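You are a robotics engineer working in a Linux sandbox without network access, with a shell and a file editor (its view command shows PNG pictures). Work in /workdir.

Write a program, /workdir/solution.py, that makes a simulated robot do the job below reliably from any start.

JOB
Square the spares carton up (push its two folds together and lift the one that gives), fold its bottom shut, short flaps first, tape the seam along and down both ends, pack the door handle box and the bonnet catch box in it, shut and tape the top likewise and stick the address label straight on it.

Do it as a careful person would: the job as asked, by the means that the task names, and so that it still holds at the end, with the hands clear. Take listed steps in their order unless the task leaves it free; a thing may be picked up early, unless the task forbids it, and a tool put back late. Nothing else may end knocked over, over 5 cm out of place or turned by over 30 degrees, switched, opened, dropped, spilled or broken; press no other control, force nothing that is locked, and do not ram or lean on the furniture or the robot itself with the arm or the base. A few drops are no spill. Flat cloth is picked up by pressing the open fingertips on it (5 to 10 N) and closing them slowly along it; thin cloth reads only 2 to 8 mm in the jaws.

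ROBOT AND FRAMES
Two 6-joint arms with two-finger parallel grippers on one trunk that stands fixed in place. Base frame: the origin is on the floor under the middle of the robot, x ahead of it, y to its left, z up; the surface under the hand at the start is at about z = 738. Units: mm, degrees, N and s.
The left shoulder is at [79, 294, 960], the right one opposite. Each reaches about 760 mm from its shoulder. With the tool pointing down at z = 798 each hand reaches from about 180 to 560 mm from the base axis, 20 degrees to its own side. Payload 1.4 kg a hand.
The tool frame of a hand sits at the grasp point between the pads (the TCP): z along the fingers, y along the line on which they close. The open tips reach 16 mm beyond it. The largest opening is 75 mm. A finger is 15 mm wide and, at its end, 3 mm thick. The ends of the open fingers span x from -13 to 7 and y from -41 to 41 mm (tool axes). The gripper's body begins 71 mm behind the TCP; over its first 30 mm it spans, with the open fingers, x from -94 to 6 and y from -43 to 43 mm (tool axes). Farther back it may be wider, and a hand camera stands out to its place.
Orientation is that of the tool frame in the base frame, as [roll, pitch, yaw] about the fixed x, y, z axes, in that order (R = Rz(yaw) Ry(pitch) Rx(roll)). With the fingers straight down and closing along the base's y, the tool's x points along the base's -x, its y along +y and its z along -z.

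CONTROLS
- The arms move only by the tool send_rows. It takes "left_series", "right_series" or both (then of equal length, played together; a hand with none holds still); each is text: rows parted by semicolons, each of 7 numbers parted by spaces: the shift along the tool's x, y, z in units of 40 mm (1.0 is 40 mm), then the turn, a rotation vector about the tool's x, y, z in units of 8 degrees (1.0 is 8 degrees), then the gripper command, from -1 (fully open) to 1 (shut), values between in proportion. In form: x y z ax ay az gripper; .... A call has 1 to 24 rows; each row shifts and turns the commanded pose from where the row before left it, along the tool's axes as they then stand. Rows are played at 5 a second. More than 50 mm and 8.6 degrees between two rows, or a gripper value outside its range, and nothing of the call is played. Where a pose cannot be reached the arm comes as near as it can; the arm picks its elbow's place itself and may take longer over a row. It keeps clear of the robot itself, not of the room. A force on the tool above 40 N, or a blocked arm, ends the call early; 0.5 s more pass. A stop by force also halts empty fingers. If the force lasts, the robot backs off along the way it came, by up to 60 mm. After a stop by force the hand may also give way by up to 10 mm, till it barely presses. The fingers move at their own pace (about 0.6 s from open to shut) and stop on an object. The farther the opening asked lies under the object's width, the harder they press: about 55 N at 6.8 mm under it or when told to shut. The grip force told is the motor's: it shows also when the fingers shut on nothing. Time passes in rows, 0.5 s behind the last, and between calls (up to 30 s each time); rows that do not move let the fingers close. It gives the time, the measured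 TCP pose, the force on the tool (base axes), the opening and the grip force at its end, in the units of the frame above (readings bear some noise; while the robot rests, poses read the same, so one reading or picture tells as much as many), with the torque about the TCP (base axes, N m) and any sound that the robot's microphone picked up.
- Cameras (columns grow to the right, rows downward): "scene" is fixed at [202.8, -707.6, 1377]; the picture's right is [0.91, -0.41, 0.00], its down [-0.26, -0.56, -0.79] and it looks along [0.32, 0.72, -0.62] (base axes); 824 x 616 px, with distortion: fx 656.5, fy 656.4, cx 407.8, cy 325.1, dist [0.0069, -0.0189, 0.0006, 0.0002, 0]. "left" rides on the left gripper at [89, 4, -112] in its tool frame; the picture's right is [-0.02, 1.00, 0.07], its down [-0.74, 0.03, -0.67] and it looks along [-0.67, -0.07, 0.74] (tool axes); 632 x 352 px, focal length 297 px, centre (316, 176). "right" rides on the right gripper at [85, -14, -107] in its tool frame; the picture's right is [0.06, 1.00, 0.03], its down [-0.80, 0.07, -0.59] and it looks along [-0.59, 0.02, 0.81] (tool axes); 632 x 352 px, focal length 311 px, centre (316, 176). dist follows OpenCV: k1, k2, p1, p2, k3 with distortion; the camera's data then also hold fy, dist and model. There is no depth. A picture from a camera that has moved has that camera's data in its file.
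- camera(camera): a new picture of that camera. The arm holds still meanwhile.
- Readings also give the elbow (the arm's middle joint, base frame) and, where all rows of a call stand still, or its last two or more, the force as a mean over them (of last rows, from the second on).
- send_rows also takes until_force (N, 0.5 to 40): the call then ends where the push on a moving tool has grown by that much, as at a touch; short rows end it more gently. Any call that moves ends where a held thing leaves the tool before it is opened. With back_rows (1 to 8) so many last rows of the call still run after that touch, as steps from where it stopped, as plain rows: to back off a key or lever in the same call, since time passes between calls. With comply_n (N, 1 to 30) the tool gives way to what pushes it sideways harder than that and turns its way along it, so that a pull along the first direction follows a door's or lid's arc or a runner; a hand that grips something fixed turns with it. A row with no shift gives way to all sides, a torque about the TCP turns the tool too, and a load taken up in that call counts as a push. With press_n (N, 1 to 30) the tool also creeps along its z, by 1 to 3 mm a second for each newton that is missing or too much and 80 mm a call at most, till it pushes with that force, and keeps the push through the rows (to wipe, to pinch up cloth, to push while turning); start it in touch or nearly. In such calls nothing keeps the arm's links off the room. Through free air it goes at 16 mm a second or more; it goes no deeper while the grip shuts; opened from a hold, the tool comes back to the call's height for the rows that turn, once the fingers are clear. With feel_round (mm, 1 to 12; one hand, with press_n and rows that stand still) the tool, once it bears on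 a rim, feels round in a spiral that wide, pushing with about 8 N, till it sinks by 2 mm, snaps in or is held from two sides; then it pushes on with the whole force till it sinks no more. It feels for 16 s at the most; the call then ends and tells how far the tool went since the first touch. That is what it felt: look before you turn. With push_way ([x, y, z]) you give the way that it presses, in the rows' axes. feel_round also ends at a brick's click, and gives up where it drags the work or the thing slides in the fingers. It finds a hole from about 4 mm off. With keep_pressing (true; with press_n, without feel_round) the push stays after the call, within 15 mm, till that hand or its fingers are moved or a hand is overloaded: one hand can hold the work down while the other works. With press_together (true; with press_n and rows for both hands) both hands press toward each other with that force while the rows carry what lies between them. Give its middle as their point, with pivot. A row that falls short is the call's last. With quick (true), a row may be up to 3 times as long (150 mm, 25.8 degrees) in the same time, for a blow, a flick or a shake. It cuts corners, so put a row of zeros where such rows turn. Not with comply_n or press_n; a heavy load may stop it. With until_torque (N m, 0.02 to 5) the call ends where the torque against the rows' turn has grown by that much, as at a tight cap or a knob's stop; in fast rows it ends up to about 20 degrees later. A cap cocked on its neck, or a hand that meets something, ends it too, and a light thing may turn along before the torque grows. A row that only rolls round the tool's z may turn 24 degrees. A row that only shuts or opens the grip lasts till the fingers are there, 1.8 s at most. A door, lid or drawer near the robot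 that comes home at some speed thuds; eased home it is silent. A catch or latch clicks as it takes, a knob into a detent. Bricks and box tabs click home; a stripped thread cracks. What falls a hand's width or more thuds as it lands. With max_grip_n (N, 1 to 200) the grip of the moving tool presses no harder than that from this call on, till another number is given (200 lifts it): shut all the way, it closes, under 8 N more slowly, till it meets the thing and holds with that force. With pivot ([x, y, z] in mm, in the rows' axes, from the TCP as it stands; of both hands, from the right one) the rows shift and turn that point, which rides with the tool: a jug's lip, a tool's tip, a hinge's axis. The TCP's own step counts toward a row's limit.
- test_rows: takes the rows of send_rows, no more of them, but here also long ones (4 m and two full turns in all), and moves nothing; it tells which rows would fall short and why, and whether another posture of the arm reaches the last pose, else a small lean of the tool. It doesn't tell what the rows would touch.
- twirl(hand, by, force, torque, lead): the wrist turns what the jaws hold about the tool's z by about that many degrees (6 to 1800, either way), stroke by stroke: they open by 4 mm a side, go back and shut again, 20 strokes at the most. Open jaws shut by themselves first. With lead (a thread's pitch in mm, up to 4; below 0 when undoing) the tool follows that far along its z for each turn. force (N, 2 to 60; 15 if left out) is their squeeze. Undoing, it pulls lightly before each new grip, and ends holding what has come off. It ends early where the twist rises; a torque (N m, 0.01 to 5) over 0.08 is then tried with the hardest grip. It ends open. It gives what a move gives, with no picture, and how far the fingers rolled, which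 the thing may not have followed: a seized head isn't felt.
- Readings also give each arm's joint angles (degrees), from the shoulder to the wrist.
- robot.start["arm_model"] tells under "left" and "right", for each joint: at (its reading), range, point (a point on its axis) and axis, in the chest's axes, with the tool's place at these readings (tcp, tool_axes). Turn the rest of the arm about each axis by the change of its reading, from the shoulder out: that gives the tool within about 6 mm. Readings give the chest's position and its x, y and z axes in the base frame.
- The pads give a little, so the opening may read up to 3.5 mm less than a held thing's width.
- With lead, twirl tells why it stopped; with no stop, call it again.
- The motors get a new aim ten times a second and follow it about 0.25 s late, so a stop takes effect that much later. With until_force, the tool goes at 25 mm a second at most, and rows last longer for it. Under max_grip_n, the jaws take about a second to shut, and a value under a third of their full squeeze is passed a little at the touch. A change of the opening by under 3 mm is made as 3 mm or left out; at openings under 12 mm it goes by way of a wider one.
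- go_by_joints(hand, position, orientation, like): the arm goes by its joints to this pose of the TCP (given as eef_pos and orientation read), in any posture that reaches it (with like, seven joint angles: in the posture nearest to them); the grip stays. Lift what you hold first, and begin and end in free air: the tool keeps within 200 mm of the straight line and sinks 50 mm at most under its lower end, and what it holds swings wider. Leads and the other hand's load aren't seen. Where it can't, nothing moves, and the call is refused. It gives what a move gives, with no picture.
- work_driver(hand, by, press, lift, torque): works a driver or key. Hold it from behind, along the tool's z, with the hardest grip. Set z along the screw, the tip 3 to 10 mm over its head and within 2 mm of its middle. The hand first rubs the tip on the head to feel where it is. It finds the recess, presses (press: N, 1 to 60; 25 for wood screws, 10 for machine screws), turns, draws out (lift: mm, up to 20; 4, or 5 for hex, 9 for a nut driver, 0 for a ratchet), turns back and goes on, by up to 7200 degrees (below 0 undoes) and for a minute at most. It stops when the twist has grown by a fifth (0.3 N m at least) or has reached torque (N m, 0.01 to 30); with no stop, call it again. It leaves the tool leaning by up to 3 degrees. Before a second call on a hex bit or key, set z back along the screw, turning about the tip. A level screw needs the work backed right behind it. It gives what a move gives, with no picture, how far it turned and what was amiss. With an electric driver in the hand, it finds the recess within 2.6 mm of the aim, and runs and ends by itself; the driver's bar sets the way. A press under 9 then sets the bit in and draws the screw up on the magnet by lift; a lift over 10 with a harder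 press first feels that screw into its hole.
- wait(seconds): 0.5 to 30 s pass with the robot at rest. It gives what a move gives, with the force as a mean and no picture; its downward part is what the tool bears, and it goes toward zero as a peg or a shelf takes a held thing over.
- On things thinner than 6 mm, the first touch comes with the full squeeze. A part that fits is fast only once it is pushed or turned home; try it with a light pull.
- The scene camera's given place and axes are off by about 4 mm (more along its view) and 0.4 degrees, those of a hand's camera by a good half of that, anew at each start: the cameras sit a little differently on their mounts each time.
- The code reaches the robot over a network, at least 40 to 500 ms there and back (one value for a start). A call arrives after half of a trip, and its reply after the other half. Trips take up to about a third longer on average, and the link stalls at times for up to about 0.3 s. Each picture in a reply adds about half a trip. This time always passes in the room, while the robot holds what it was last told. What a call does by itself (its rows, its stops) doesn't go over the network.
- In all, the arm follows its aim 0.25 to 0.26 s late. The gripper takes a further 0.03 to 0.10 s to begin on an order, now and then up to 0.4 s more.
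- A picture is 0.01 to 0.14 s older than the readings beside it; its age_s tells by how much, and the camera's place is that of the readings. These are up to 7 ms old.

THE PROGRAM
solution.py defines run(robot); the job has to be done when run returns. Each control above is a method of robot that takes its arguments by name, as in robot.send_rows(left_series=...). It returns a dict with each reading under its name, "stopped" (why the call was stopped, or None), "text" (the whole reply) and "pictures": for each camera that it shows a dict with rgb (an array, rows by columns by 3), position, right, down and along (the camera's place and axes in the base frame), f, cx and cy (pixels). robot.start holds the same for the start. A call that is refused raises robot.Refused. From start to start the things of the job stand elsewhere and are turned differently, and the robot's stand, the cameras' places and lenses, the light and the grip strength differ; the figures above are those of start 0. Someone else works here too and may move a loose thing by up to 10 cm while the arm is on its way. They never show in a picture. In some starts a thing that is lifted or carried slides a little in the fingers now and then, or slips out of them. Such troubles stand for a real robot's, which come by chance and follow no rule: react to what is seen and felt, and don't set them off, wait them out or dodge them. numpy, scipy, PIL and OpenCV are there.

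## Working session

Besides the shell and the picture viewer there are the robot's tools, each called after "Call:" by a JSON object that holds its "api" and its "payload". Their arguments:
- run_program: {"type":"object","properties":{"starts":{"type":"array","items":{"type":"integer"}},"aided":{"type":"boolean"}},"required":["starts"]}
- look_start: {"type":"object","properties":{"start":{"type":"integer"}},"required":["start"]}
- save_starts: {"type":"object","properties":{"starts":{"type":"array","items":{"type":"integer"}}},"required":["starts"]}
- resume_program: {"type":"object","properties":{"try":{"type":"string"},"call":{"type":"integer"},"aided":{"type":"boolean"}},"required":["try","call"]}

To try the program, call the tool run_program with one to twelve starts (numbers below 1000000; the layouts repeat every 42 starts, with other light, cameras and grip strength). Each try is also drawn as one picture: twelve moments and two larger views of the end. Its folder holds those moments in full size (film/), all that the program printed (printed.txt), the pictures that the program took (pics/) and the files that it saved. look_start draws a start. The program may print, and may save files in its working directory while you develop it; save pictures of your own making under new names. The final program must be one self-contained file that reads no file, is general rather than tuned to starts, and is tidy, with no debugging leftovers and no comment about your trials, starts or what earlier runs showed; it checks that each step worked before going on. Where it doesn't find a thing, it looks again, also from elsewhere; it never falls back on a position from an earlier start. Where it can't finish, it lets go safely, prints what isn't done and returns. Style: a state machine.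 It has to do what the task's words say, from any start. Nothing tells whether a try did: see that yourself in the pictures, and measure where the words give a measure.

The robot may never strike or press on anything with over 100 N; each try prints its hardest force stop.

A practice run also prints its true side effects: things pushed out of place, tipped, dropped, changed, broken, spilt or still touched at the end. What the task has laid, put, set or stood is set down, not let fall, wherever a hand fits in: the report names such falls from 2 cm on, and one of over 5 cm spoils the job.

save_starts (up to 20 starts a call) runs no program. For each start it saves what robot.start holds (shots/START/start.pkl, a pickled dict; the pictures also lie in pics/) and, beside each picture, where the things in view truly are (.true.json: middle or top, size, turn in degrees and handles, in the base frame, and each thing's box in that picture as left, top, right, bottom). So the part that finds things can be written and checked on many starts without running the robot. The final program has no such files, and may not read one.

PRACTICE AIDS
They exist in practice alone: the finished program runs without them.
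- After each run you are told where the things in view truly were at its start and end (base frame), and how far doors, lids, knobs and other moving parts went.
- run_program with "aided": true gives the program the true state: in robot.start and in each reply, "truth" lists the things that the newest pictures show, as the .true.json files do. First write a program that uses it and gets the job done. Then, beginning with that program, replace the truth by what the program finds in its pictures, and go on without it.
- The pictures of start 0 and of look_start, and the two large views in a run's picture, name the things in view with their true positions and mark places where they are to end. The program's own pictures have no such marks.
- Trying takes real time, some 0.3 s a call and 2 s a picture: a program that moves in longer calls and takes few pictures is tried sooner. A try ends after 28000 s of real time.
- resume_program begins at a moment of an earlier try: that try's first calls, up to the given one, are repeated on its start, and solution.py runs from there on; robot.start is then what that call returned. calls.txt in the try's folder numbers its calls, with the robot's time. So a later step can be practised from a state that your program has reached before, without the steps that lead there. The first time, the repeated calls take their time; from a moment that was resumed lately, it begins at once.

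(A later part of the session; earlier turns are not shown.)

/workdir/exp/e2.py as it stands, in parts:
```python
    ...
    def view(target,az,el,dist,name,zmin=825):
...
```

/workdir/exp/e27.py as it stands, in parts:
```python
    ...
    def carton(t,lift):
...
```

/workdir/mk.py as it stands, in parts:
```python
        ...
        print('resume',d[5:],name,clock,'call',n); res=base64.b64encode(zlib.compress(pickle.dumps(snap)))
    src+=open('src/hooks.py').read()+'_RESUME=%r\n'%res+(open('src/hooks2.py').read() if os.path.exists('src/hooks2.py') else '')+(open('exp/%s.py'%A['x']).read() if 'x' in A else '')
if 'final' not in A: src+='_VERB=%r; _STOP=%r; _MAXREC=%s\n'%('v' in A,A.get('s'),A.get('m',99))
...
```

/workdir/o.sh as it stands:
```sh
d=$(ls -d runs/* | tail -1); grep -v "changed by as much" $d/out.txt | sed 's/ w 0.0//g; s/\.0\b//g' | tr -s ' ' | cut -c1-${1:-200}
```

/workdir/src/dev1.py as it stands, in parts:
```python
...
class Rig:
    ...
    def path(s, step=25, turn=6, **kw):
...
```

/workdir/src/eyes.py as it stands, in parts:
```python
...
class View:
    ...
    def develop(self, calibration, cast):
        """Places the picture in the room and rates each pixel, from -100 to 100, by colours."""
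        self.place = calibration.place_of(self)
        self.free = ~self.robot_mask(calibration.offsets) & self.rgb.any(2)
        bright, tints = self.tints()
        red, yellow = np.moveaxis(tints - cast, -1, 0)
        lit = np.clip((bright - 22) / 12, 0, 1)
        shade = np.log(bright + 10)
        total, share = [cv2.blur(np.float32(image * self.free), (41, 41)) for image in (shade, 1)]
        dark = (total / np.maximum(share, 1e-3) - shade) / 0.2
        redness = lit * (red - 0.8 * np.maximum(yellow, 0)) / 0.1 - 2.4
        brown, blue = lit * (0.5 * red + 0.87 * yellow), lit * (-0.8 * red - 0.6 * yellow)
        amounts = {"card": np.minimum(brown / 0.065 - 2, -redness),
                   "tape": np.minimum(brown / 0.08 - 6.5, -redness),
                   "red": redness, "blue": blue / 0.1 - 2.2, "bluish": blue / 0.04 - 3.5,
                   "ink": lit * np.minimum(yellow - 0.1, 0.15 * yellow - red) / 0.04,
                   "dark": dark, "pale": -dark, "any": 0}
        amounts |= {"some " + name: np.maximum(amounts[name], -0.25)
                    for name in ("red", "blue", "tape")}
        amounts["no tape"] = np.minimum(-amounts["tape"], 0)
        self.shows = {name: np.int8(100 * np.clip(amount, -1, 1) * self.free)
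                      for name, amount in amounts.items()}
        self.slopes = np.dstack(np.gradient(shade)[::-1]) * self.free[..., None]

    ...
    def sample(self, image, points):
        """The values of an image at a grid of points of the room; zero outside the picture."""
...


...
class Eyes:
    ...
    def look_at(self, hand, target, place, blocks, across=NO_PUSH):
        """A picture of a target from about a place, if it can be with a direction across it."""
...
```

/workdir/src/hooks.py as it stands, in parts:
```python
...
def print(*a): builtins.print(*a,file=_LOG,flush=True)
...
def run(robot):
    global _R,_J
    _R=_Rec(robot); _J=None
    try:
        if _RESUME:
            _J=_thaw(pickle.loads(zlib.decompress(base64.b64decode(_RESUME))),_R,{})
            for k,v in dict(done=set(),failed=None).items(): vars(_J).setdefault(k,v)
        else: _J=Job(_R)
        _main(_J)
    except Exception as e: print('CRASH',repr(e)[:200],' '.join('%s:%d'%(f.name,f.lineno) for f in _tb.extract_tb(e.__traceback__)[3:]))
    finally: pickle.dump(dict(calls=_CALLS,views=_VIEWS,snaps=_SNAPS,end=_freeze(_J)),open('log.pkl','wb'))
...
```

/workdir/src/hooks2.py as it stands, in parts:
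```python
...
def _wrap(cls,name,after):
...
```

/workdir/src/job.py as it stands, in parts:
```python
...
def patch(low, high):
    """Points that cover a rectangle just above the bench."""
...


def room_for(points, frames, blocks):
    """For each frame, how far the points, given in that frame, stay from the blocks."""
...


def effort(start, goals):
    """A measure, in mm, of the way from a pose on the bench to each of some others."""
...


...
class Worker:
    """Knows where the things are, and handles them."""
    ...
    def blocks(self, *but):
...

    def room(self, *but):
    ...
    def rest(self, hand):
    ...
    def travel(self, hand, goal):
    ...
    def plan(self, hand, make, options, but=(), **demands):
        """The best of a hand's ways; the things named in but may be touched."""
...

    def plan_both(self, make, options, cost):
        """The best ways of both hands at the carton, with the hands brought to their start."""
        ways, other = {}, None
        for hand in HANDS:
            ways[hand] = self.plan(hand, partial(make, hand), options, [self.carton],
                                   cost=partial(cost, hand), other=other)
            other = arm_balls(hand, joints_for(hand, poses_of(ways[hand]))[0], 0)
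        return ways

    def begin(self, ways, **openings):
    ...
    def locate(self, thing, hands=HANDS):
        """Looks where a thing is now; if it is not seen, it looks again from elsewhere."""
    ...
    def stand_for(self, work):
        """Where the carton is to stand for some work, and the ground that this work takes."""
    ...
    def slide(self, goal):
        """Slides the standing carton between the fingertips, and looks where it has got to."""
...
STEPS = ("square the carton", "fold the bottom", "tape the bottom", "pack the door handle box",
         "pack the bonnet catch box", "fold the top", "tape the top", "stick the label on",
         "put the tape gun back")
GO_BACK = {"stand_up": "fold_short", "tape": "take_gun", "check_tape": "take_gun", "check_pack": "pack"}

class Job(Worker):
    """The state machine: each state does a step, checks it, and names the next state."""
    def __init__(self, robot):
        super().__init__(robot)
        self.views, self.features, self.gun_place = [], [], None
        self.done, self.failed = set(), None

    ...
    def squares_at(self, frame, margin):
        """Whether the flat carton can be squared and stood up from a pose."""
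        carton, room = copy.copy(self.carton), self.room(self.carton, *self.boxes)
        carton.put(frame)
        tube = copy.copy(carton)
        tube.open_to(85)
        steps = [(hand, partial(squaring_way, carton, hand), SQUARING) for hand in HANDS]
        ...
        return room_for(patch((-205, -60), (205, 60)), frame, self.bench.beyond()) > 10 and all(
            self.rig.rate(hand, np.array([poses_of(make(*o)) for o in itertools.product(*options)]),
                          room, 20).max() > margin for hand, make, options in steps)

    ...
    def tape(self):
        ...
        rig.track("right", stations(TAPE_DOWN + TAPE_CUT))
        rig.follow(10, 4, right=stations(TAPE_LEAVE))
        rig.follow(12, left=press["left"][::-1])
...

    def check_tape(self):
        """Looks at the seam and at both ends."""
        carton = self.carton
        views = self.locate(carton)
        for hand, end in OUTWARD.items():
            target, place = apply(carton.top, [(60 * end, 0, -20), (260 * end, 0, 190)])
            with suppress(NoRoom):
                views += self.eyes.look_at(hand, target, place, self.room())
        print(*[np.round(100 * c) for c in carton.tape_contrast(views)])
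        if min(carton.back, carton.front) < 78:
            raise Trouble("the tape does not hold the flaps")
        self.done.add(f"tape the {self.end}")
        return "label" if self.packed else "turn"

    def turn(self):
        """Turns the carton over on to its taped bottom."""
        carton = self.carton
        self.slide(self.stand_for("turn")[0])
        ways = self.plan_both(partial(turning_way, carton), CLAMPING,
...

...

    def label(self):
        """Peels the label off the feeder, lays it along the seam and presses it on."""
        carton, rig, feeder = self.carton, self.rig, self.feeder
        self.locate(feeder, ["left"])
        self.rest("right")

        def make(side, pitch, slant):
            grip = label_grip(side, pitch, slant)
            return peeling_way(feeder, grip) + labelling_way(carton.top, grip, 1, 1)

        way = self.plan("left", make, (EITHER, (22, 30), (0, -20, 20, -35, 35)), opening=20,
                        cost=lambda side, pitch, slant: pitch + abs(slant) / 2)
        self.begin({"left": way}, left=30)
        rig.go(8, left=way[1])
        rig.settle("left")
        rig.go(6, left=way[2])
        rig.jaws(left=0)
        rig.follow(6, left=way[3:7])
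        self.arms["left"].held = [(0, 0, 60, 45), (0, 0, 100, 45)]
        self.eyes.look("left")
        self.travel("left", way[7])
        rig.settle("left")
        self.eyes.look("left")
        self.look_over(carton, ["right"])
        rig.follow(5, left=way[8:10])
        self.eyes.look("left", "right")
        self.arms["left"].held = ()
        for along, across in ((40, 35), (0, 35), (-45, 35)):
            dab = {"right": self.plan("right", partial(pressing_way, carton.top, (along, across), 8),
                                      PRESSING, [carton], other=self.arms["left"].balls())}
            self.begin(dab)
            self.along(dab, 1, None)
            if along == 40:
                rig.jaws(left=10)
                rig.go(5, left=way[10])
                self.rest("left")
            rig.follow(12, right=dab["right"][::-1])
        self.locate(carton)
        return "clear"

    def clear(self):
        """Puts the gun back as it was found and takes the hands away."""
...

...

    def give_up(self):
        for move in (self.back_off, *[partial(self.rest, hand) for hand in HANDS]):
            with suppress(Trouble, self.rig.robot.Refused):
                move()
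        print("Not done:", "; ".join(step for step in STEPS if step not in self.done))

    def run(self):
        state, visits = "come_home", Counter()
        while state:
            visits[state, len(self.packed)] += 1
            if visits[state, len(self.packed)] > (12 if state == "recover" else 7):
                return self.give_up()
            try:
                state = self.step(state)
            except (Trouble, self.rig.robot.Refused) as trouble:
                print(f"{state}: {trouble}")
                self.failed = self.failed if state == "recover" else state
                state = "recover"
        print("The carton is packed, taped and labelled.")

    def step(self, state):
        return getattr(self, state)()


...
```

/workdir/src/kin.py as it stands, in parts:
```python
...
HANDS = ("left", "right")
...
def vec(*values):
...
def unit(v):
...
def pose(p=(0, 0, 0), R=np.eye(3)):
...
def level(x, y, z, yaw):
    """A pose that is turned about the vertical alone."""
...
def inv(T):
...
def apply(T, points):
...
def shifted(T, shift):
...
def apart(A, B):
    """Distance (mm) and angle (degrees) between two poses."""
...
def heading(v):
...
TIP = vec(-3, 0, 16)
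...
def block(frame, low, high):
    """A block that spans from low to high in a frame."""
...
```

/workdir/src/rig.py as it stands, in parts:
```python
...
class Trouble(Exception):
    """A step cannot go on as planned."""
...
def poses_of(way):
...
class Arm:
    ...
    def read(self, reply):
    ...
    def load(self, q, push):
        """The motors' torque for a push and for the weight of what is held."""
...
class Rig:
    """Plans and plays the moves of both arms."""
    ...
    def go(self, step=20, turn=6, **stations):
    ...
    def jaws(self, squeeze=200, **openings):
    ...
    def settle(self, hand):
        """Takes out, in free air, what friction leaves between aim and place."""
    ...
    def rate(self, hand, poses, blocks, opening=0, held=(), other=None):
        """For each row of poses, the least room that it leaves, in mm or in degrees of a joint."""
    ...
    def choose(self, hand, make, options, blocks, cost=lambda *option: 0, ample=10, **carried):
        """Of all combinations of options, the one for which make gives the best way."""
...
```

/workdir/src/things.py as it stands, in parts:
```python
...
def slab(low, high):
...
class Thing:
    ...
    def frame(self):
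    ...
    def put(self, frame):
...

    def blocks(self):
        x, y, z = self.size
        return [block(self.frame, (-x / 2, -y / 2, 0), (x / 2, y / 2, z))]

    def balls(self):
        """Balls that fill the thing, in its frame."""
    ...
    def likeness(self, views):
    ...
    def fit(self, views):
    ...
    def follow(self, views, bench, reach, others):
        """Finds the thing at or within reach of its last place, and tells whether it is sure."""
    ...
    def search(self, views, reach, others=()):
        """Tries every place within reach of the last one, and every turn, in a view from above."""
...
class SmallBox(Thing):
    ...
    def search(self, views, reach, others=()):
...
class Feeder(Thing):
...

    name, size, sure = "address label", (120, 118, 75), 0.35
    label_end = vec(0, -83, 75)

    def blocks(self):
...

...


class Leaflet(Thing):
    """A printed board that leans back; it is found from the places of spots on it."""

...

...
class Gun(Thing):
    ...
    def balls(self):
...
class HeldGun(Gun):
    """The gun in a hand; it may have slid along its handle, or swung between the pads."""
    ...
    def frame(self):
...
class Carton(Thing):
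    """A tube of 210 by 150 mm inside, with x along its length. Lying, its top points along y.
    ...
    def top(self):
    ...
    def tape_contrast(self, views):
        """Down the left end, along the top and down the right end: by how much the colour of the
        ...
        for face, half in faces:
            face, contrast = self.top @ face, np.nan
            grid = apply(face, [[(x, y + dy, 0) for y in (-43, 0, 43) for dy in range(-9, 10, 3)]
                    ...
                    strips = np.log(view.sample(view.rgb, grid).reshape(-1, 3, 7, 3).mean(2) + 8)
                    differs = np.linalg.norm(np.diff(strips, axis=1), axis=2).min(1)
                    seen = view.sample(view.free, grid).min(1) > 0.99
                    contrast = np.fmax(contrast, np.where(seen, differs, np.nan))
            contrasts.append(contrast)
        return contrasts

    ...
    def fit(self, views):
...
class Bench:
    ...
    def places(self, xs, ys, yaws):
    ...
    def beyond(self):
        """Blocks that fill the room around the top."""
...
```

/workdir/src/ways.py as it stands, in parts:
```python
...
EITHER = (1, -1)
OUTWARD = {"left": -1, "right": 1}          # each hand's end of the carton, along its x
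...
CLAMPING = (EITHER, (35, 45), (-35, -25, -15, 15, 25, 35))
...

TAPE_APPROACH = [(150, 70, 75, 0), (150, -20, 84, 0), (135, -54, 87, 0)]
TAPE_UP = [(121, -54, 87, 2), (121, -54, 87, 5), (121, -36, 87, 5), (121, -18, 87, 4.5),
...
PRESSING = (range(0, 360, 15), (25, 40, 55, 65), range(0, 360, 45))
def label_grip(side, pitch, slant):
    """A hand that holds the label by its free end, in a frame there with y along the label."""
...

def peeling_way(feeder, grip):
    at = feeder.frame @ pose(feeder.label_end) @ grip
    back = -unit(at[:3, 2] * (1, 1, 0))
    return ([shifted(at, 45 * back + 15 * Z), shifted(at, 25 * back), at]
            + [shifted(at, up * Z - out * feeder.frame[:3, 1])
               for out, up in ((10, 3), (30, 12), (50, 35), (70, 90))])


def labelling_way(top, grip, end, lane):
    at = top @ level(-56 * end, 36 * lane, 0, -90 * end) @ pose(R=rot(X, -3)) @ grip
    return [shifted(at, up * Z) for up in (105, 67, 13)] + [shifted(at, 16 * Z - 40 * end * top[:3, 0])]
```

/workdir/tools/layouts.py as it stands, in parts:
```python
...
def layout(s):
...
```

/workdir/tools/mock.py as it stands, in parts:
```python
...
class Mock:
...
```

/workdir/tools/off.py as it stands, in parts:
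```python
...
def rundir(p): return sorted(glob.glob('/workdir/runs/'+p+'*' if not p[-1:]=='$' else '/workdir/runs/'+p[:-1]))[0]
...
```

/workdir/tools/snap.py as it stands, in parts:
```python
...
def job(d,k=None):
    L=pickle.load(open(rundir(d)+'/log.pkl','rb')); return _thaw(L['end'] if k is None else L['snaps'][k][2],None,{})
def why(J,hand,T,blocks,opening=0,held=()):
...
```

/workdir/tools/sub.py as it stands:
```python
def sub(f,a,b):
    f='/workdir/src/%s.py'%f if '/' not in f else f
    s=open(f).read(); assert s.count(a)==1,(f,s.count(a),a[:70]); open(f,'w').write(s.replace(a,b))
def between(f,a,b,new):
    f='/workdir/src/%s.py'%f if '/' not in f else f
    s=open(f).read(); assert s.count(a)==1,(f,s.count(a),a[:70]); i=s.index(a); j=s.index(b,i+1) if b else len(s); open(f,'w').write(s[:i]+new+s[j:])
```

View /workdir/v/a.png

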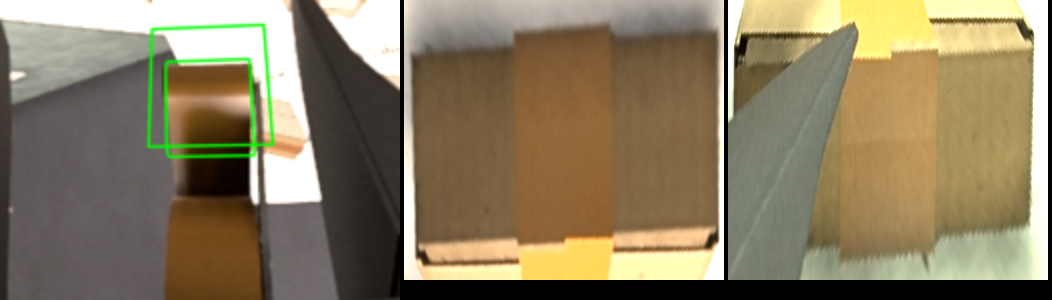

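```bash
cd /workdir && python3 - <<'E'
exec(open('/workdir/tools/snap.py').read())
for d in ('060','045','034_start1'):
    try: L=pickle.load(open(rundir(d)+'/log.pkl','rb'))
    except Exception as e: print(e); continue
    C=L['calls'] if isinstance(L,dict) else L
    try: print(d,[sorted(Counter(c[2][h+'_width'] for c in C if c[2].get(h+'_width',9)<1).items()) for h in HANDS])
    except Exception as e: print(d,repr(e))
J=job('060',7); 
for p in (14,18,22,26):
  for s in (0,20,35):
    g=label_grip(1,p,s); w=peeling_way(J.feeder,g); l=labelling_way(J.carton.top,g,1,1)
    print(p,s,why(J,'left',w[0],J.room(),30)[2:],'|',why(J,'left',w[-1],J.room(),0)[2:],'|',why(J,'left',l[2],J.room(),0)[2:])
E
```

```text
060 [[(0.0, 134), (0.3, 14)], [(0.0, 129)]]
[Errno 2] No such file or directory: '/workdir/runs/045_start13/log.pkl'
list index out of range
14 0 [   0.   53.  160. -109.  -10.  -87.] margin -23 gap -10 block 1/22 ball 3 | [  2.  21. 171. -87. -12. -87.] margin -1 gap -8 block 1/22 ball 10 | [-38.  39. 140. -72.  -6. -88.] margin 14 gap 9 block 6/22 ball 26
14 20 [ -19.   53.  161. -108.   28.  -98.] margin -22 gap -8 block 22/22 ball 7 | [-15.  20. 173. -87.  24. -96.] margin -1 gap 25 block 1/22 ball 19 | [-48.  38. 141. -71.  24. -97.] margin 15 gap 12 block 6/22 ball 26
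14 35 [ -31.   47.  155.  -88.   53. -109.] margin -2 gap 9 block 22/22 ball 7 | [ -27.   17.  168.  -73.   50. -107.] margin 7 gap 44 block 1/22 ball 19 | [ -55.   38.  137.  -61.   45. -105.] margin 13 gap 13 block 9/22 ball 26
18 0 [  0.  47. 161. -99. -10. -87.] margin -13 gap -10 block 1/22 ball 3 | [  2.  13. 169. -74. -11. -86.] margin 6 gap -7 block 1/22 ball 10 | [-38.  35. 139. -63.  -5. -88.] margin 23 gap 11 block 6/22 ball 26
18 20 [-18.  46. 161. -98.  27. -99.] margin -11 gap 7 block 22/22 ball 7 | [-15.  11. 171. -73.  23. -98.] margin 4 gap 25 block 1/22 ball 19 | [-48.  34. 141. -62.  23. -98.] margin 20 gap 14 block 6/22 ball 26
18 35 [ -30.   41.  156.  -77.   51. -114.] margin 4 gap 25 block 22/22 ball 7 | [ -27.    9.  166.  -58.   48. -111.] margin 7 gap 43 block 1/22 ball 19 | [ -55.   34.  136.  -52.   43. -109.] margin 9 gap 16 block 9/22 ball 26
22 0 [  0.  40. 161. -89. -10. -86.] margin -3 gap -11 block 1/22 ball 3 | [  1.   6. 168. -61. -11. -86.] margin 7 gap -7 block 1/22 ball 10 | [-38.  32. 138. -55.  -5. -88.] margin 30 gap 13 block 6/22 ball 26
22 20 [ -18.   39.  162.  -87.   26. -101.] margin -1 gap 23 block 22/22 ball 7 | [ -15.    3.  169.  -59.   22. -100.] margin 6 gap 25 block 1/22 ball 19 | [ -47.   31.  139.  -53.   22. -100.] margin 18 gap 16 block 6/22 ball 26
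22 35 [ -29.   35.  155.  -65.   49. -117.] margin 1 gap 30 block 7/22 ball 18 | [ -26.    3.  164.  -45.   46. -114.] margin 4 gap 43 block 1/22 ball 19 | [ -54.   31.  135.  -42.   42. -112.] margin 6 gap 18 block 9/22 ball 26
26 0 [ -0.  34. 160. -78.  -9. -86.] margin 8 gap -6 block 1/22 ball 3 | [  1.   0. 165. -49. -10. -85.] margin 10 gap -5 block 1/22 ball 10 | [-38.  29. 136. -46.  -5. -87.] margin 31 gap 15 block 6/22 ball 26
26 20 [ -17.   33.  161.  -75.   24. -103.] margin 11 gap 39 block 22/22 ball 7 | [ -14.   -2.  167.  -47.   21. -101.] margin 8 gap 25 block 1/22 ball 19 | [ -47.   28.  137.  -44.   21. -101.] margin 17 gap 18 block 6/22 ball 26
26 35 [ -29.   30.  154.  -55.   46. -120.] margin -2 gap 35 block 7/22 ball 18 | [ -25.   -1.  162.  -34.   43. -117.] margin 1 gap 42 block 1/22 ball 19 | [ -54.   29.  133.  -33.   39. -115.] margin 3 gap 20 block 9/22 ball 26
```

```bash
cd /workdir && cat tools/mock2.py tools/layouts.py; python3 - <<'E'
exec(open('/workdir/tools/sub.py').read())
between('ways','TAPE_APPROACH = ','TAPE_LEAVE','''TAPE_APPROACH = [(150, 70, 75, 0), (150, -20, 84, 0), (135, -51, 87, 0)]
TAPE_UP = [(121, -51, 87, 2), (121, -51, 87, 5), (121, -35, 87, 5), (121, -18, 87, 4.5),
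           (121, -6, 86, 2.5), (119, 7, 84, 1), (107, 17, 84, 0.2), (100, 12.5, 85, 2),
           (94, 12.5, 85, 7), *[(along, 12.5, 85, 9) for along in (82, 64, 46, 28)]]
TAPE_ALONG = [(28 - 19 * i, 12.5, 85 - 7.5 * i, 9 - i / 3) for i in range(7)]
TAPE_DOWN = [(-95, 12.5, 39, 4), (-104, 12.5, 39, 1.5), (-117, 10.5, 39, 0.2), (-122, -8, 39, 1),
             (-121, -14, 39, 3.5), *[(-121, up, 39, 5) for up in (-27, -39, -51)]]
TAPE_CUT = [(-121, -52, 52, 5), (-123, -53, 61, 5), (-126, -54, 70, 5)]
''')
between('ways','def peeling_way',None,'''def peeling_way(feeder, grip):
    """The tips pass over and under the label's free end; shut, they draw it back and up."""
    at = feeder.frame @ pose(feeder.label_end) @ grip
    back, raised = -unit(at[:3, 2] * (1, 1, 0)), -TIP[2] * at[2, 2] * Z
    return ([shifted(at, out * back + part * raised) for out, part in ((36, 2), (28, 1), (2, 1), (0, .5))]
            + [shifted(at, up * Z - out * feeder.frame[:3, 1])
               for out, up in ((10, 8), (30, 18), (50, 40), (70, 90))])


PEELING = (EITHER, range(14, 40, 4), range(-40, 41, 10))


def labelling_way(top, side, slant):
    """The hanging label is lowered on to the far long flap, and the hand is drawn off its end."""
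    at = top @ level(-56, 36, 0, -90) @ label_grip(side, 22, slant)
    return [shifted(at, up * Z) for up in (100, 62, 13)] + [shifted(at, 16 * Z - 40 * top[:3, 0])]
''')
sub('things','''                    differs = np.linalg.norm(np.diff(strips, axis=1), axis=2).min(1)
                    seen = view.sample(view.free, grid).min(1) > 0.99
                    contrast = np.fmax(contrast, np.where(seen, differs, np.nan))
''','''                    strips[view.sample(view.free, grid).reshape(-1, 3, 7).min(2) < 0.99] = np.nan
                    contrast = np.fmax(contrast, np.fmin(*np.linalg.norm(np.diff(strips, axis=1), axis=2).T))
''')
sub('things','face, contrast = self.top @ face, np.nan','face, contrast = self.top @ face, vec(np.nan)')
sub('things','''class Leaflet(Thing):''','''class Label(Thing):
    """The address label where it lies on the carton."""

    name = "label"

    def parts(self):
        return [(slab((-65, -42, 0), (65, 42, 0)), "card"), (slab((-57, -38, 0), (57, 38, 0)), "no card")]


class Leaflet(Thing):''')
sub('eyes','''        amounts["no tape"] = np.minimum(-amounts["tape"], 0)
''','''        amounts |= {"no card": -amounts["card"], "no tape": np.minimum(-amounts["tape"], 0)}
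''')
between('job','    def check_tape(self):','    def turn(self):','''    def check_tape(self):
        """Looks at the seam and at both ends; where tape is missing, it is taped again."""
        carton = self.carton
        self.rig.jaws(left=0, right=0)
        views = self.locate(carton)
        for aside, (hand, end) in itertools.product((0, -110, 110), OUTWARD.items()):
            if np.isnan(carton.tape_contrast(views)[1 + end]).any():
                target, place = apply(carton.top, [(80 * end, 0, -20), (270 * end, aside, 170)])
                with suppress(NoRoom):
                    views += self.eyes.look_at(hand, target, place, self.room())
        bare = max(np.count_nonzero(contrast < 0.07) for contrast in carton.tape_contrast(views))
        if bare < 2:
            self.done.add(f"tape the {self.end}")
        elif self.visits["check_tape", len(self.packed)] < 3 or min(carton.back, carton.front) < 78:
            raise Trouble("the tape does not cover the seam")
        return "label" if self.packed else "turn"

''')
between('job','    def label(self):','    def clear(self):','''    def label(self):
        """Peels the label off the feeder, lays it along the seam and presses it on."""
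        carton, rig, feeder, arm = self.carton, self.rig, self.feeder, self.arms["left"]

        def make(side, pitch, slant):
            return peeling_way(feeder, label_grip(side, pitch, slant)) + labelling_way(carton.top, side, slant)

        rig.jaws(left=0)
        self.rest("right")
        self.locate(feeder, ["left"])
        empty = arm.width
        way = self.plan("left", make, PEELING, opening=20, cost=lambda side, pitch, slant: pitch + abs(slant) / 3)
        self.begin({"left": way}, left=32)
        rig.go(8, left=way[1])
        rig.settle("left")
        rig.follow(4, left=way[2:4])
        rig.jaws(left=0)
        rig.follow(6, left=way[4:8])
        if arm.width < empty + 0.1:
            raise Trouble("the label is not in the jaws")
        arm.held = [(0, 0, 60, 45), (0, 0, 100, 45)]
        self.travel("left", way[8])
        arm.held = ()
        rig.settle("left")
        rig.follow(5, left=way[9:11])
        for along in (40, 0, -45):
            dab = {"right": self.plan("right", partial(pressing_way, carton.top, (along, 35), 8),
                                      PRESSING, [carton], other=arm.balls(), ample=20)}
            self.begin(dab)
            self.along(dab, 1, None)
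            if along > 0:
                rig.jaws(left=10)
                rig.go(5, left=way[11])
                self.rest("left")
            rig.follow(12, right=dab["right"][::-1])
        return "check_label"

    def check_label(self):
        """Looks whether the label lies straight on its flap."""
        label = Label()
        self.rest("right")
        views = self.locate(self.carton)
        label.put(self.carton.top @ pose(36 * Y))
        aim = label.frame
        label.fit(views)
        if label.likeness(views) < 0.4 or apart(aim, label.frame)[0] > 35:
            raise Trouble("the label is not on the carton")
        if apart(aim, label.frame)[1] < 10:
            self.done.add("stick the label on straight")
        return "clear"

''')
sub('job','"stick the label on",','"stick the label on straight",')
sub('job','"check_pack": "pack"}','"check_pack": "pack",\n           "check_label": "label"}')
sub('job','''            return "clear"
        for hand in HANDS:''','''            return "clear"
        self.done.add("put the tape gun back")
        for hand in HANDS:''')
sub('job','self.done, self.failed = set(), None','self.visits, self.done, self.failed = Counter(), set(), None')
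between('job','    def give_up(self):','    def step(self, state):','''    def give_up(self):
        for move in (self.back_off, *[partial(self.rest, hand) for hand in HANDS]):
            with suppress(Trouble, self.rig.robot.Refused):
                move()

    def run(self):
        state = "come_home"
        while state:
            self.visits[state, len(self.packed)] += 1
            if self.visits[state, len(self.packed)] > (12 if state == "recover" else 7):
                state = "give_up"
            try:
                state = self.step(state)
            except (Trouble, self.rig.robot.Refused) as trouble:
                print(f"{state}: {trouble}")
                self.failed = self.failed if state == "recover" else state
                state = "recover"
        undone = [step for step in STEPS if step not in self.done]
        print("Not done: " + "; ".join(undone) if undone else "The carton is packed, taped and labelled.")

''')
sub('src/hooks.py',"dict(done=set(),failed=None)","dict(done=set(),failed=None,visits=Counter())")
open('src/hooks2.py','a').write('''_TC=[None]
def _tc(c,r,v): _TC[0]=r
_wrap(Carton,'tape_contrast',_tc)
_ct=Job.check_tape
def _ct2(self):
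    try: return _ct(self)
    finally: _TC[0] and print('  tape #%d'%_R.pics,(100*_TC[0][0]).round(),'top min %.0f nan %d'%(100*np.nanmin(_TC[0][1]),np.isnan(_TC[0][1]).sum()),(100*_TC[0][2]).round())
Job.check_tape=_ct2
def _lf(l,r,views): F=inv(_J.carton.top)@l.frame; print('  label #%d at'%_R.pics,F[:2,3].round(),'yaw %.1f like %.2f'%(heading(F[:3,0]),l.likeness(views)))
_wrap(Label,'fit',_lf)
''')
E
```

```text
HeldGun.sight=lambda *a:True
exec(open('/workdir/tools/off.py').read())
def layout(s):
    T={}
    for k in (s,s+42,s+84):
        for f in glob.glob(f'/workdir/shots/{k}/pics/*.true.json'): T.update({t['name']:t for t in json.load(open(f))['things']})
    z=T['door handle box']['foot_top_z'][0]; A={}
    for k,t,n,off in (('carton',Carton(),'spares carton',75),('gun',Gun(),'blue tape gun',0),('feeder',Feeder(),'label feeder',0),('leaflet',object.__new__(Leaflet),'leaflet',0),('door',SmallBox('door handle box','red',128,(.346,.276)),'door handle box',0),('bonnet',SmallBox('bonnet catch box','blue',84,(.611,.447)),'bonnet catch box',0)):
        if n in T: t.put(level(*T[n]['centre'][:2],z,T[n]['yaw'])@pose((off,0,0))); t.length=T[n]['size'][0]; A[k]=t
        elif k=='feeder' and 'address label' in T: n='address label'; t.put(level(*T[n]['centre'][:2],z,T[n]['yaw'])@pose((0,26,0))); A[k]=t
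    b=object.__new__(Bench); ang,c={**pickle.load(open('/workdir/v/bench.pkl','rb')),22:(-39,(566,360)),33:(-6,(290,200))}[s]; b.frame=level(*c[:2],z,ang); b.plane=vec(0,0,z); A['bench']=b
    return A
def plan_view(A,extra=(),k=5):
    im=np.full((950//k,1300//k,3),255,np.uint8); px=lambda p:np.int32(np.stack([450-p[...,1],900-p[...,0]],-1)/k)
    cv2.polylines(im,[px(apply(A['bench'].frame,[(0,0,0),(800,0,0),(800,-1100,0),(0,-1100,0)]))],True,(0,0,0))
    for n,c in (('carton',(120,170,210)),('gun',(0,140,255)),('feeder',(60,60,60)),('leaflet',(190,190,190)),('door',(0,0,220)),('bonnet',(220,80,0))):
        if n in A:
            t=A[n]
            for i,(p,_) in enumerate(t.sketch()): cv2.fillConvexPoly(im,cv2.convexHull(px(apply(t.frame,p))),c if i==0 or n=='gun' else (150,220,150))
    for h in HANDS: cv2.circle(im,px(BASE[h]).tolist(),480//k,(200,200,200))
    cv2.rectangle(im,px(vec(168,438)).tolist(),px(vec(-100,-438)).tolist(),(120,120,120))
    for F,(x,y) in extra: cv2.polylines(im,[px(apply(F,[(-x,-y,0),(x,-y,0),(x,y,0),(-x,y,0)]))],True,(200,0,200))
    return im
```

```bash
cd /workdir && cat > tools/mock2.py <<'E'
HeldGun.sight=lambda *a:True
Worker.locate_either_way=lambda s:s.locate(s.carton)
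Carton.tape_contrast=lambda s,v:[vec(1 if len(v)>3 else np.nan),vec(1),vec(1 if len(v)>4 else np.nan)]
Label.fit=lambda *a:0; Label.likeness=lambda *a:1
_rep=Mock.reply
def _r2(s):
    r=_rep(s); a=s.job.arms['left']
    if r['left_width']==0 and abs(a.aim[2,1])>.7 and np.linalg.norm(a.aim[:3,3]-s.job.feeder.middle)<230: r['left_width']=.3
    return r
Mock.reply=_r2
E
cat > /tmp/l.py <<'E'
import sys; sys.argv=sys.argv[:1]
exec(open('/workdir/tools/mock.py').read())
for k in range(42):
    try: m,j=make(k)
    except KeyError as e: print(k,'nolayout',end='; '); continue
    c=j.carton; c.lying=False; c.skew=90; c.lower=90; c.right=c.left=c.back=c.front=90; j.packed=list(j.boxes); c.put(j.stand_for('tape')[0])
    mk=lambda side,p,s: peeling_way(j.feeder,label_grip(side,p,s))+labelling_way(c.top,side,s)
    try: o=j.rig.choose('left',mk,PEELING,j.room(),opening=20,cost=lambda side,p,s:p+abs(s)/3); print(k,o,j.rig.rate('left',np.array([poses_of(mk(*o))]),j.room(),20).round(),end='; ')
    except NoRoom: print('\n',k,'NOROOM',j.feeder.frame[:3,3],j.feeder.yaw,j.bench.frame[:3,3],c.frame[:3,3])
E
python3 /tmp/l.py
```

```text
0 (-1, 14, -10) [0.]; 1 (1, 30, -20) [0.]; 2 nolayout; 3 (-1, 14, 10) [0.]; 4 (1, 30, -20) [0.]; 5 (1, 30, -30) [0.]; 6 nolayout; 7 (1, 30, 0) [0.]; 8 (-1, 14, -10) [0.]; 9 (1, 14, 0) [0.]; 10 nolayout; 11 (-1, 18, 20) [0.]; 12 (1, 14, 0) [0.]; 13 (-1, 18, 20) [0.]; 14 (-1, 14, -10) [0.]; 
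 15 NOROOM [570.  24. 739.] -59.99999999999999 [226.3 319.3 739. ] [ 412. -100.  739.]
16 (-1, 14, 0) [0.]; 17 (-1, 14, 0) [0.]; 18 (1, 30, -30) [0.]; 19 (-1, 14, 0) [0.]; 20 (-1, 14, 0) [0.]; 21 (-1, 14, 20) [0.]; 22 (1, 14, 0) [0.]; 23 (1, 38, -40) [1.]; 24 nolayout; 25 (1, 14, 30) [0.]; 26 (-1, 14, -10) [0.]; 27 (1, 30, -30) [0.]; 28 (-1, 14, 0) [0.]; 29 (-1, 14, 10) [0.]; 30 (-1, 14, 10) [0.]; 31 (-1, 14, 0) [0.]; 32 (-1, 18, -40) [0.]; 33 (1, 30, 20) [0.]; 
 34 NOROOM [638.  28. 738.] -158.0 [-105.7  162.7  738. ] [ 412. -100.  738.]
35 (-1, 14, -20) [0.]; 36 nolayout; 37 (-1, 14, 10) [0.]; 38 (-1, 14, 20) [0.]; 39 (-1, 22, 20) [0.]; 40 (1, 26, 0) [0.]; 
 41 NOROOM [672.  20. 731.] -142.0 [316.1 107.3 731. ] [ 412. -100.  731.]
```

```bash
cd /workdir && cat > /tmp/l.py <<'E'
import sys; sys.argv=sys.argv[:1]
exec(open('/workdir/tools/mock.py').read())
for k in range(42):
    A=layout(k)
    if 'feeder' not in A: print(k,'-',end='; '); continue
    m,j=make(13); j.bench=A['bench']; j.feeder=A['feeder']
    c=j.carton; c.lying=False; c.skew=90; c.lower=90; c.right=c.left=c.back=c.front=90; j.packed=list(j.boxes); c.put(j.bench.at(412,-100,-41))
    O=list(itertools.product(*PEELING)); P=np.array([peeling_way(j.feeder,label_grip(*o)) for o in O]); B=(j.bench.blocks()[:1] if k in(6,7,12,20,29,34,41) else j.bench.blocks())+j.feeder.blocks()[:1]
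    out=[]
    for b in (B,B+c.blocks()):
        r=j.rig.rate('left',P,b,20); i=np.argmax(4*np.minimum(r,10)+20*np.minimum(r,2)-[o[1]+abs(o[2])/3 for o in O]); out+=['%d,%d,%d:%d'%(*O[i],r[i])]
    print(k,'(%d %d %d)'%(j.feeder.x,j.feeder.y,j.feeder.yaw),*dict.fromkeys(out),end='; ')
E
python3 /tmp/l.py
```

```text
0 (625 130 -85) -1,14,0:21 -1,18,-10:11; 1 (608 42 -76) -1,14,0:22 1,34,-30:12; 2 (548 192 -101) -1,14,30:17; 3 (516 154 -86) -1,14,10:15 -1,18,0:14; 4 (637 -68 -96) 1,14,0:16 1,34,-30:12; 5 (565 136 -59) -1,14,0:13 1,34,-40:12; 6 (618 127 -71) -1,14,0:24 1,22,-40:10; 7 (655 74 -94) 1,14,0:13 -1,14,-20:13; 8 (546 185 -69) -1,14,0:20 -1,14,-10:9; 9 (632 205 -72) 1,14,0:12; 10 (673 -25 -113) 1,14,0:23 -1,14,-20:18; 11 (519 182 -101) -1,14,30:15; 12 (693 -141 -146) 1,14,0:21 1,14,0:12; 13 (571 199 -101) -1,14,30:16; 14 (610 225 -59) -1,14,0:20 1,14,-10:9; 15 (570 24 -59) -1,14,-10:14 1,30,-30:-5; 16 (656 81 -97) 1,14,0:11 -1,14,-10:14; 17 (599 211 -85) -1,14,10:17; 18 (683 5 -59) -1,14,-20:22 1,34,-40:10; 19 (651 225 -54) -1,14,0:18 -1,18,0:13; 20 (549 221 -80) -1,14,10:17; 21 (536 114 -108) -1,14,30:19 -1,18,20:13; 22 (728 -77 -138) 1,14,0:34; 23 (583 10 -80) -1,14,0:22 1,34,-40:12; 24 (544 145 -94) -1,14,10:9; 25 (713 -115 -165) 1,14,30:14; 26 (540 133 -84) -1,14,0:14 -1,22,-20:10; 27 (637 48 -63) -1,14,0:14 1,34,-40:12; 28 (594 188 -83) -1,14,0:10; 29 (535 159 -93) -1,14,20:22 -1,14,20:13; 30 (563 259 -83) -1,14,20:19; 31 (639 129 -111) 1,14,0:9; 32 (533 165 -59) -1,14,0:12 1,26,-40:15; 33 (614 -33 -119) 1,14,20:15 1,34,20:12; 34 (638 28 -158) 1,14,0:20; 35 (605 84 -92) -1,14,0:18 1,18,-30:14; 36 (695 -51 -69) 1,14,-20:12 1,34,-40:12; 37 (546 101 -103) -1,14,20:18 -1,22,0:13; 38 (534 194 -99) -1,14,30:16; 39 (729 -65 -126) -1,14,20:10 1,30,30:9; 40 (638 83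 -84) 1,14,0:14 -1,14,-40:9; 41 (672 20 -142) 1,14,0:38; 
```

```bash
cd /workdir && python3 - <<'E'
exec(open('/workdir/tools/sub.py').read())
sub('ways','PEELING = (EITHER, range(14, 40, 4), range(-40, 41, 10))','PEELING = (EITHER, (14, 18, 22, 28, 34), range(-30, 31, 10))')
sub('ways','label_grip(side, 22, slant)','label_grip(side, 22, 1.06 * slant)')
sub('things','''    def blocks(self):
        return super().blocks() + [block(self.frame, (-38, -83, 0), (38, 0, 75))]
''','''    def blocks(self):
        return super().blocks() + [block(self.frame, (-38, -83, 0), (38, 0, 75))] * self.loaded
''')
sub('things','    label_end = vec(0, -83, 75)\n','    label_end, loaded = vec(0, -83, 75), True\n')
sub('job','''    def plan_both(self, make, options, cost):''','''    def best_room(self, hand, make, options, blocks):
        """The most room that any of a hand's ways has."""
        ways = np.array([poses_of(make(*option)) for option in itertools.product(*options)])
        return self.rig.rate(hand, ways, blocks, 20).max()

    def plan_both(self, make, options, cost):''')
sub('job','''            self.rig.rate(hand, np.array([poses_of(make(*o)) for o in itertools.product(*options)]),
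                          room, 20).max() > margin for hand, make, options in steps)''','''            self.best_room(*step, room) > margin for step in steps)''')
between('job','    def label(self):','        rig.jaws(left=0)\n        self.rest("right")','''    def label_way(self, top, side, pitch, slant):
        return peeling_way(self.feeder, label_grip(side, pitch, slant)) + labelling_way(top, side, slant)

    def make_way(self):
        """Slides the carton to where it lets the left hand come at the label nearly level."""
        def merit(frame):
            carton = copy.copy(self.carton)
            carton.put(frame)
            rooms = [self.best_room(hand, partial(sliding_way, self.carton, frame, hand), CLAMPING, room)
                     for hand in HANDS]
            rooms.append(self.best_room("left", partial(self.label_way, carton.top),
                                        (EITHER, (14, 22), PEELING[2]), room + carton.blocks()))
            return 50 * min(*rooms, 9) - effort(self.carton.frame, frame)

        self.locate(self.feeder, ["left"])
        self.feeder.loaded = False
        room = self.room(self.carton)
        frames = self.bench.places((380, 410, 440), range(-230, -100, 40), (-75, -58, -41))
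        clear = room_for(patch((-120, -90), (120, 90)), frames, self.blocks(self.carton) + self.bench.beyond())
        self.slide(max([self.carton.frame, *frames[clear > 0]], key=merit))
        return "label"

    def label(self):
        """Peels the label off the feeder, lays it along the seam and presses it on."""
        carton, rig, feeder, arm = self.carton, self.rig, self.feeder, self.arms["left"]
''')
sub('job','way = self.plan("left", make, PEELING, opening=20, cost=lambda side, pitch, slant: pitch + abs(slant) / 3)','''way = self.plan("left", partial(self.label_way, carton.top), PEELING, opening=20,
                        cost=lambda side, pitch, slant: pitch + abs(slant) / 3)''')
sub('job','return "label" if self.packed else "turn"','return "make_way" if self.packed else "turn"')
sub('job','"check_label": "label"}','"label": "make_way", "check_label": "make_way"}')
E
cat > /tmp/l.py <<'E'
import sys; sys.argv=sys.argv[:1]
exec(open('/workdir/tools/mock.py').read())
_c=Rig.choose
def ch(self,h,mk,o,b,cost=None,ample=10,**k):
    r=_c(self,h,mk,o,b,*([cost] if cost else []),ample=ample,**k)
    if o is PEELING or o is PRESSING: print('%d,%d,%d:%d'%(*r,self.rate(h,np.array([poses_of(mk(*r))]),b,**k)[0]),end=' ')
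    return r
Rig.choose=ch
for k in (0,1,4,5,8,13,15,18,23,27,32,33,39,40):
    m,j=make(k); t=time.time()
    c=j.carton; c.lying=False; c.skew=90; c.lower=90; c.right=c.left=c.back=c.front=90; j.packed=list(j.boxes); c.put(j.stand_for('tape')[0])
    try: j.make_way(); print(k,'(%d %d %d)'%(c.x,c.y,c.yaw),end=' '); j.label(); print('cpu %d'%(time.time()-t))
    except Trouble as e: print(k,e,[f.name for f in traceback.extract_tb(e.__traceback__)])
E
python3 /tmp/l.py
```

```text
0 (412 -100 -41) -1,14,-10:0 90,25,180:24 90,25,90:24 90,25,90:27 cpu 2
1 (410 -190 -41) 1,14,-30:0 75,25,225:27 60,25,90:20 75,25,90:29 cpu 4
4 (410 -230 -41) -1,14,-20:0 60,25,135:23 60,25,90:26 60,25,90:25 cpu 3
5 (440 -110 -75) 1,22,-30:0 120,25,225:24 120,25,90:22 120,25,90:22 cpu 2
8 (412 -100 -41) -1,14,-10:0 90,25,180:25 90,25,90:24 90,25,90:28 cpu 3
13 (412 -100 -41) -1,14,30:0 75,25,270:20 90,25,90:24 90,25,90:28 cpu 2
15 (440 -230 -58) 1,18,-30:0 90,25,225:28 75,25,90:22 90,25,90:30 cpu 3
18 (412 -100 -41) 1,28,-30:0 90,25,225:25 90,25,90:24 90,25,90:28 cpu 1
23 (410 -190 -58) 1,14,-30:0 90,25,225:28 90,25,90:31 90,25,90:26 cpu 4
27 (410 -190 -41) -1,28,0:0 60,25,270:21 60,25,90:20 75,25,90:29 cpu 3
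32 (412 -100 -41) 1,22,-30:0 90,25,225:24 90,25,90:24 90,25,90:27 cpu 2
33 (410 -190 -41) -1,14,20:0 60,25,270:21 60,25,90:20 75,25,90:28 cpu 4
39 (412 -100 -41) -1,22,20:0 90,25,180:22 90,25,90:24 90,25,90:26 cpu 2
40 (412 -100 -41) 1,28,0:0 90,25,180:23 90,25,90:24 90,25,90:27 cpu 2
```

```bash
cd /workdir && python3 - <<'E'
exec(open('/workdir/tools/sub.py').read())
sub('job','def best_room(self, hand, make, options, blocks):','def best_room(self, hand, make, options, blocks, opening=0):')
sub('job','ways, blocks, 20).max()','ways, blocks, opening).max()')
sub('job','self.best_room(*step, room)','self.best_room(*step, room, 20)')
sub('job','PEELING, opening=20,','PEELING,')
E
python3 /tmp/l.py; python3 mk.py m=4
```

```text
0 (412 -100 -41) -1,14,-10:8 90,25,180:24 90,25,90:24 90,25,90:27 cpu 3
1 (410 -190 -41) -1,14,-30:8 75,25,180:26 60,25,90:20 75,25,90:29 cpu 4
4 (410 -230 -58) 1,14,-30:8 75,25,225:23 75,25,90:25 75,25,90:22 cpu 4
5 (440 -190 -75) -1,14,0:9 105,25,180:24 105,25,90:27 105,25,90:22 cpu 2
8 (412 -100 -41) -1,14,-10:9 90,25,180:25 90,25,90:24 90,25,90:28 cpu 3
13 (410 -110 -58) 1,28,10:9 105,25,180:27 90,25,90:20 105,25,90:28 cpu 3
15 (440 -230 -58) 1,18,-30:1 90,25,225:28 75,25,90:22 90,25,90:30 cpu 4
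18 (412 -100 -41) 1,28,-30:1 90,25,225:25 90,25,90:24 90,25,90:28 cpu 2
23 (410 -190 -58) 1,18,-30:9 90,25,225:28 90,25,90:31 90,25,90:26 cpu 4
27 (410 -230 -58) -1,28,0:9 75,25,135:23 75,25,90:25 75,25,90:22 cpu 3
32 (412 -100 -41) 1,22,-30:6 90,25,225:24 90,25,90:24 90,25,90:27 cpu 2
33 (410 -230 -58) 1,14,20:9 75,25,180:21 75,25,90:24 75,25,90:21 cpu 4
39 (380 -110 -58) 1,14,30:9 105,25,180:27 105,25,90:28 105,25,90:26 cpu 4
40 (440 -150 -75) 1,14,-20:9 105,25,225:20 105,25,90:22 120,25,90:24 cpu 2
```

```bash
cd /workdir && python3 - <<'E'
exec(open('/workdir/tools/sub.py').read())
sub('job','50 * min(*rooms, 9)','50 * min(*rooms, 7)')
sub('job','carton.top), PEELING,','carton.top), PEELING, ample=7,')
E
cat > s.py <<'E'
"""python3 s.py [RUNNO]: compact summary of all tries of a run"""
import sys,glob,re,os
ds=sorted(glob.glob('runs/*')); n=sys.argv[1] if len(sys.argv)>1 else os.path.basename(ds[-1])[:3]
for d in sorted(glob.glob('runs/'+n+'*')):
    if not os.path.exists(d+'/out.txt'): print(d,open(d+'/printed.txt').read()[-700:]); continue
    L=open(d+'/out.txt').read().split('\n'); out=[]; st=''; snaps=[]
    for l in L:
        m=re.match(r'(\d+) (\w+) t(\d+)',l)
        if m: st='%s:%s t%s'%m.groups(); continue
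        if 'heard' in l:
            if 'snap' in l: snaps.append(l.split()[1].split('.')[0])
            if set(re.findall(r'[a-z]+',l))<={'heard','rip','snap'}: continue
        if l.startswith('  see'):
            m=re.search(r'err \[(.*?)\] (\S+)',l); bad='NOT' in l
            if m: e=[abs(float(x)) for x in m[1].split()]; bad|=(max(e[:2])>9 or abs(float(m[2]))>4) and e[2]<15
            bad|=any(abs(float(a)-float(b))>12 and min(float(a),float(b))<80 for a,b in re.findall(r'(-?\d+)/(-?\d+)',l)) and (not m or e[2]<15)
            if not bad or (m and e[2]>15): continue
        if l.startswith(('  gauge','  bench','    ')) or 'changed by as much' in l or not l: continue
        if l.startswith('  sight') and abs(float(l.split()[3]))<10 and abs(float(l.split()[5]))<4: continue
        out.append(('' if l.startswith(('  tape','  label','The','Not')) else '['+st+'] ')+re.sub(' +',' ',l.strip())[:150])
    print('==',d[5:],st,'snaps',*snaps); print(*['  '+o for o in out[:int(os.environ.get('N',14))]],sep='\n')
E
python3 tools/mock.py 13,0; python3 mk.py m=4
```

```text
13 ok None t1234 calls 596 pics 111 cpu 40 lay_outs 2
0 ok None t1160 calls 549 pics 103 cpu 36 lay_outs 2
```

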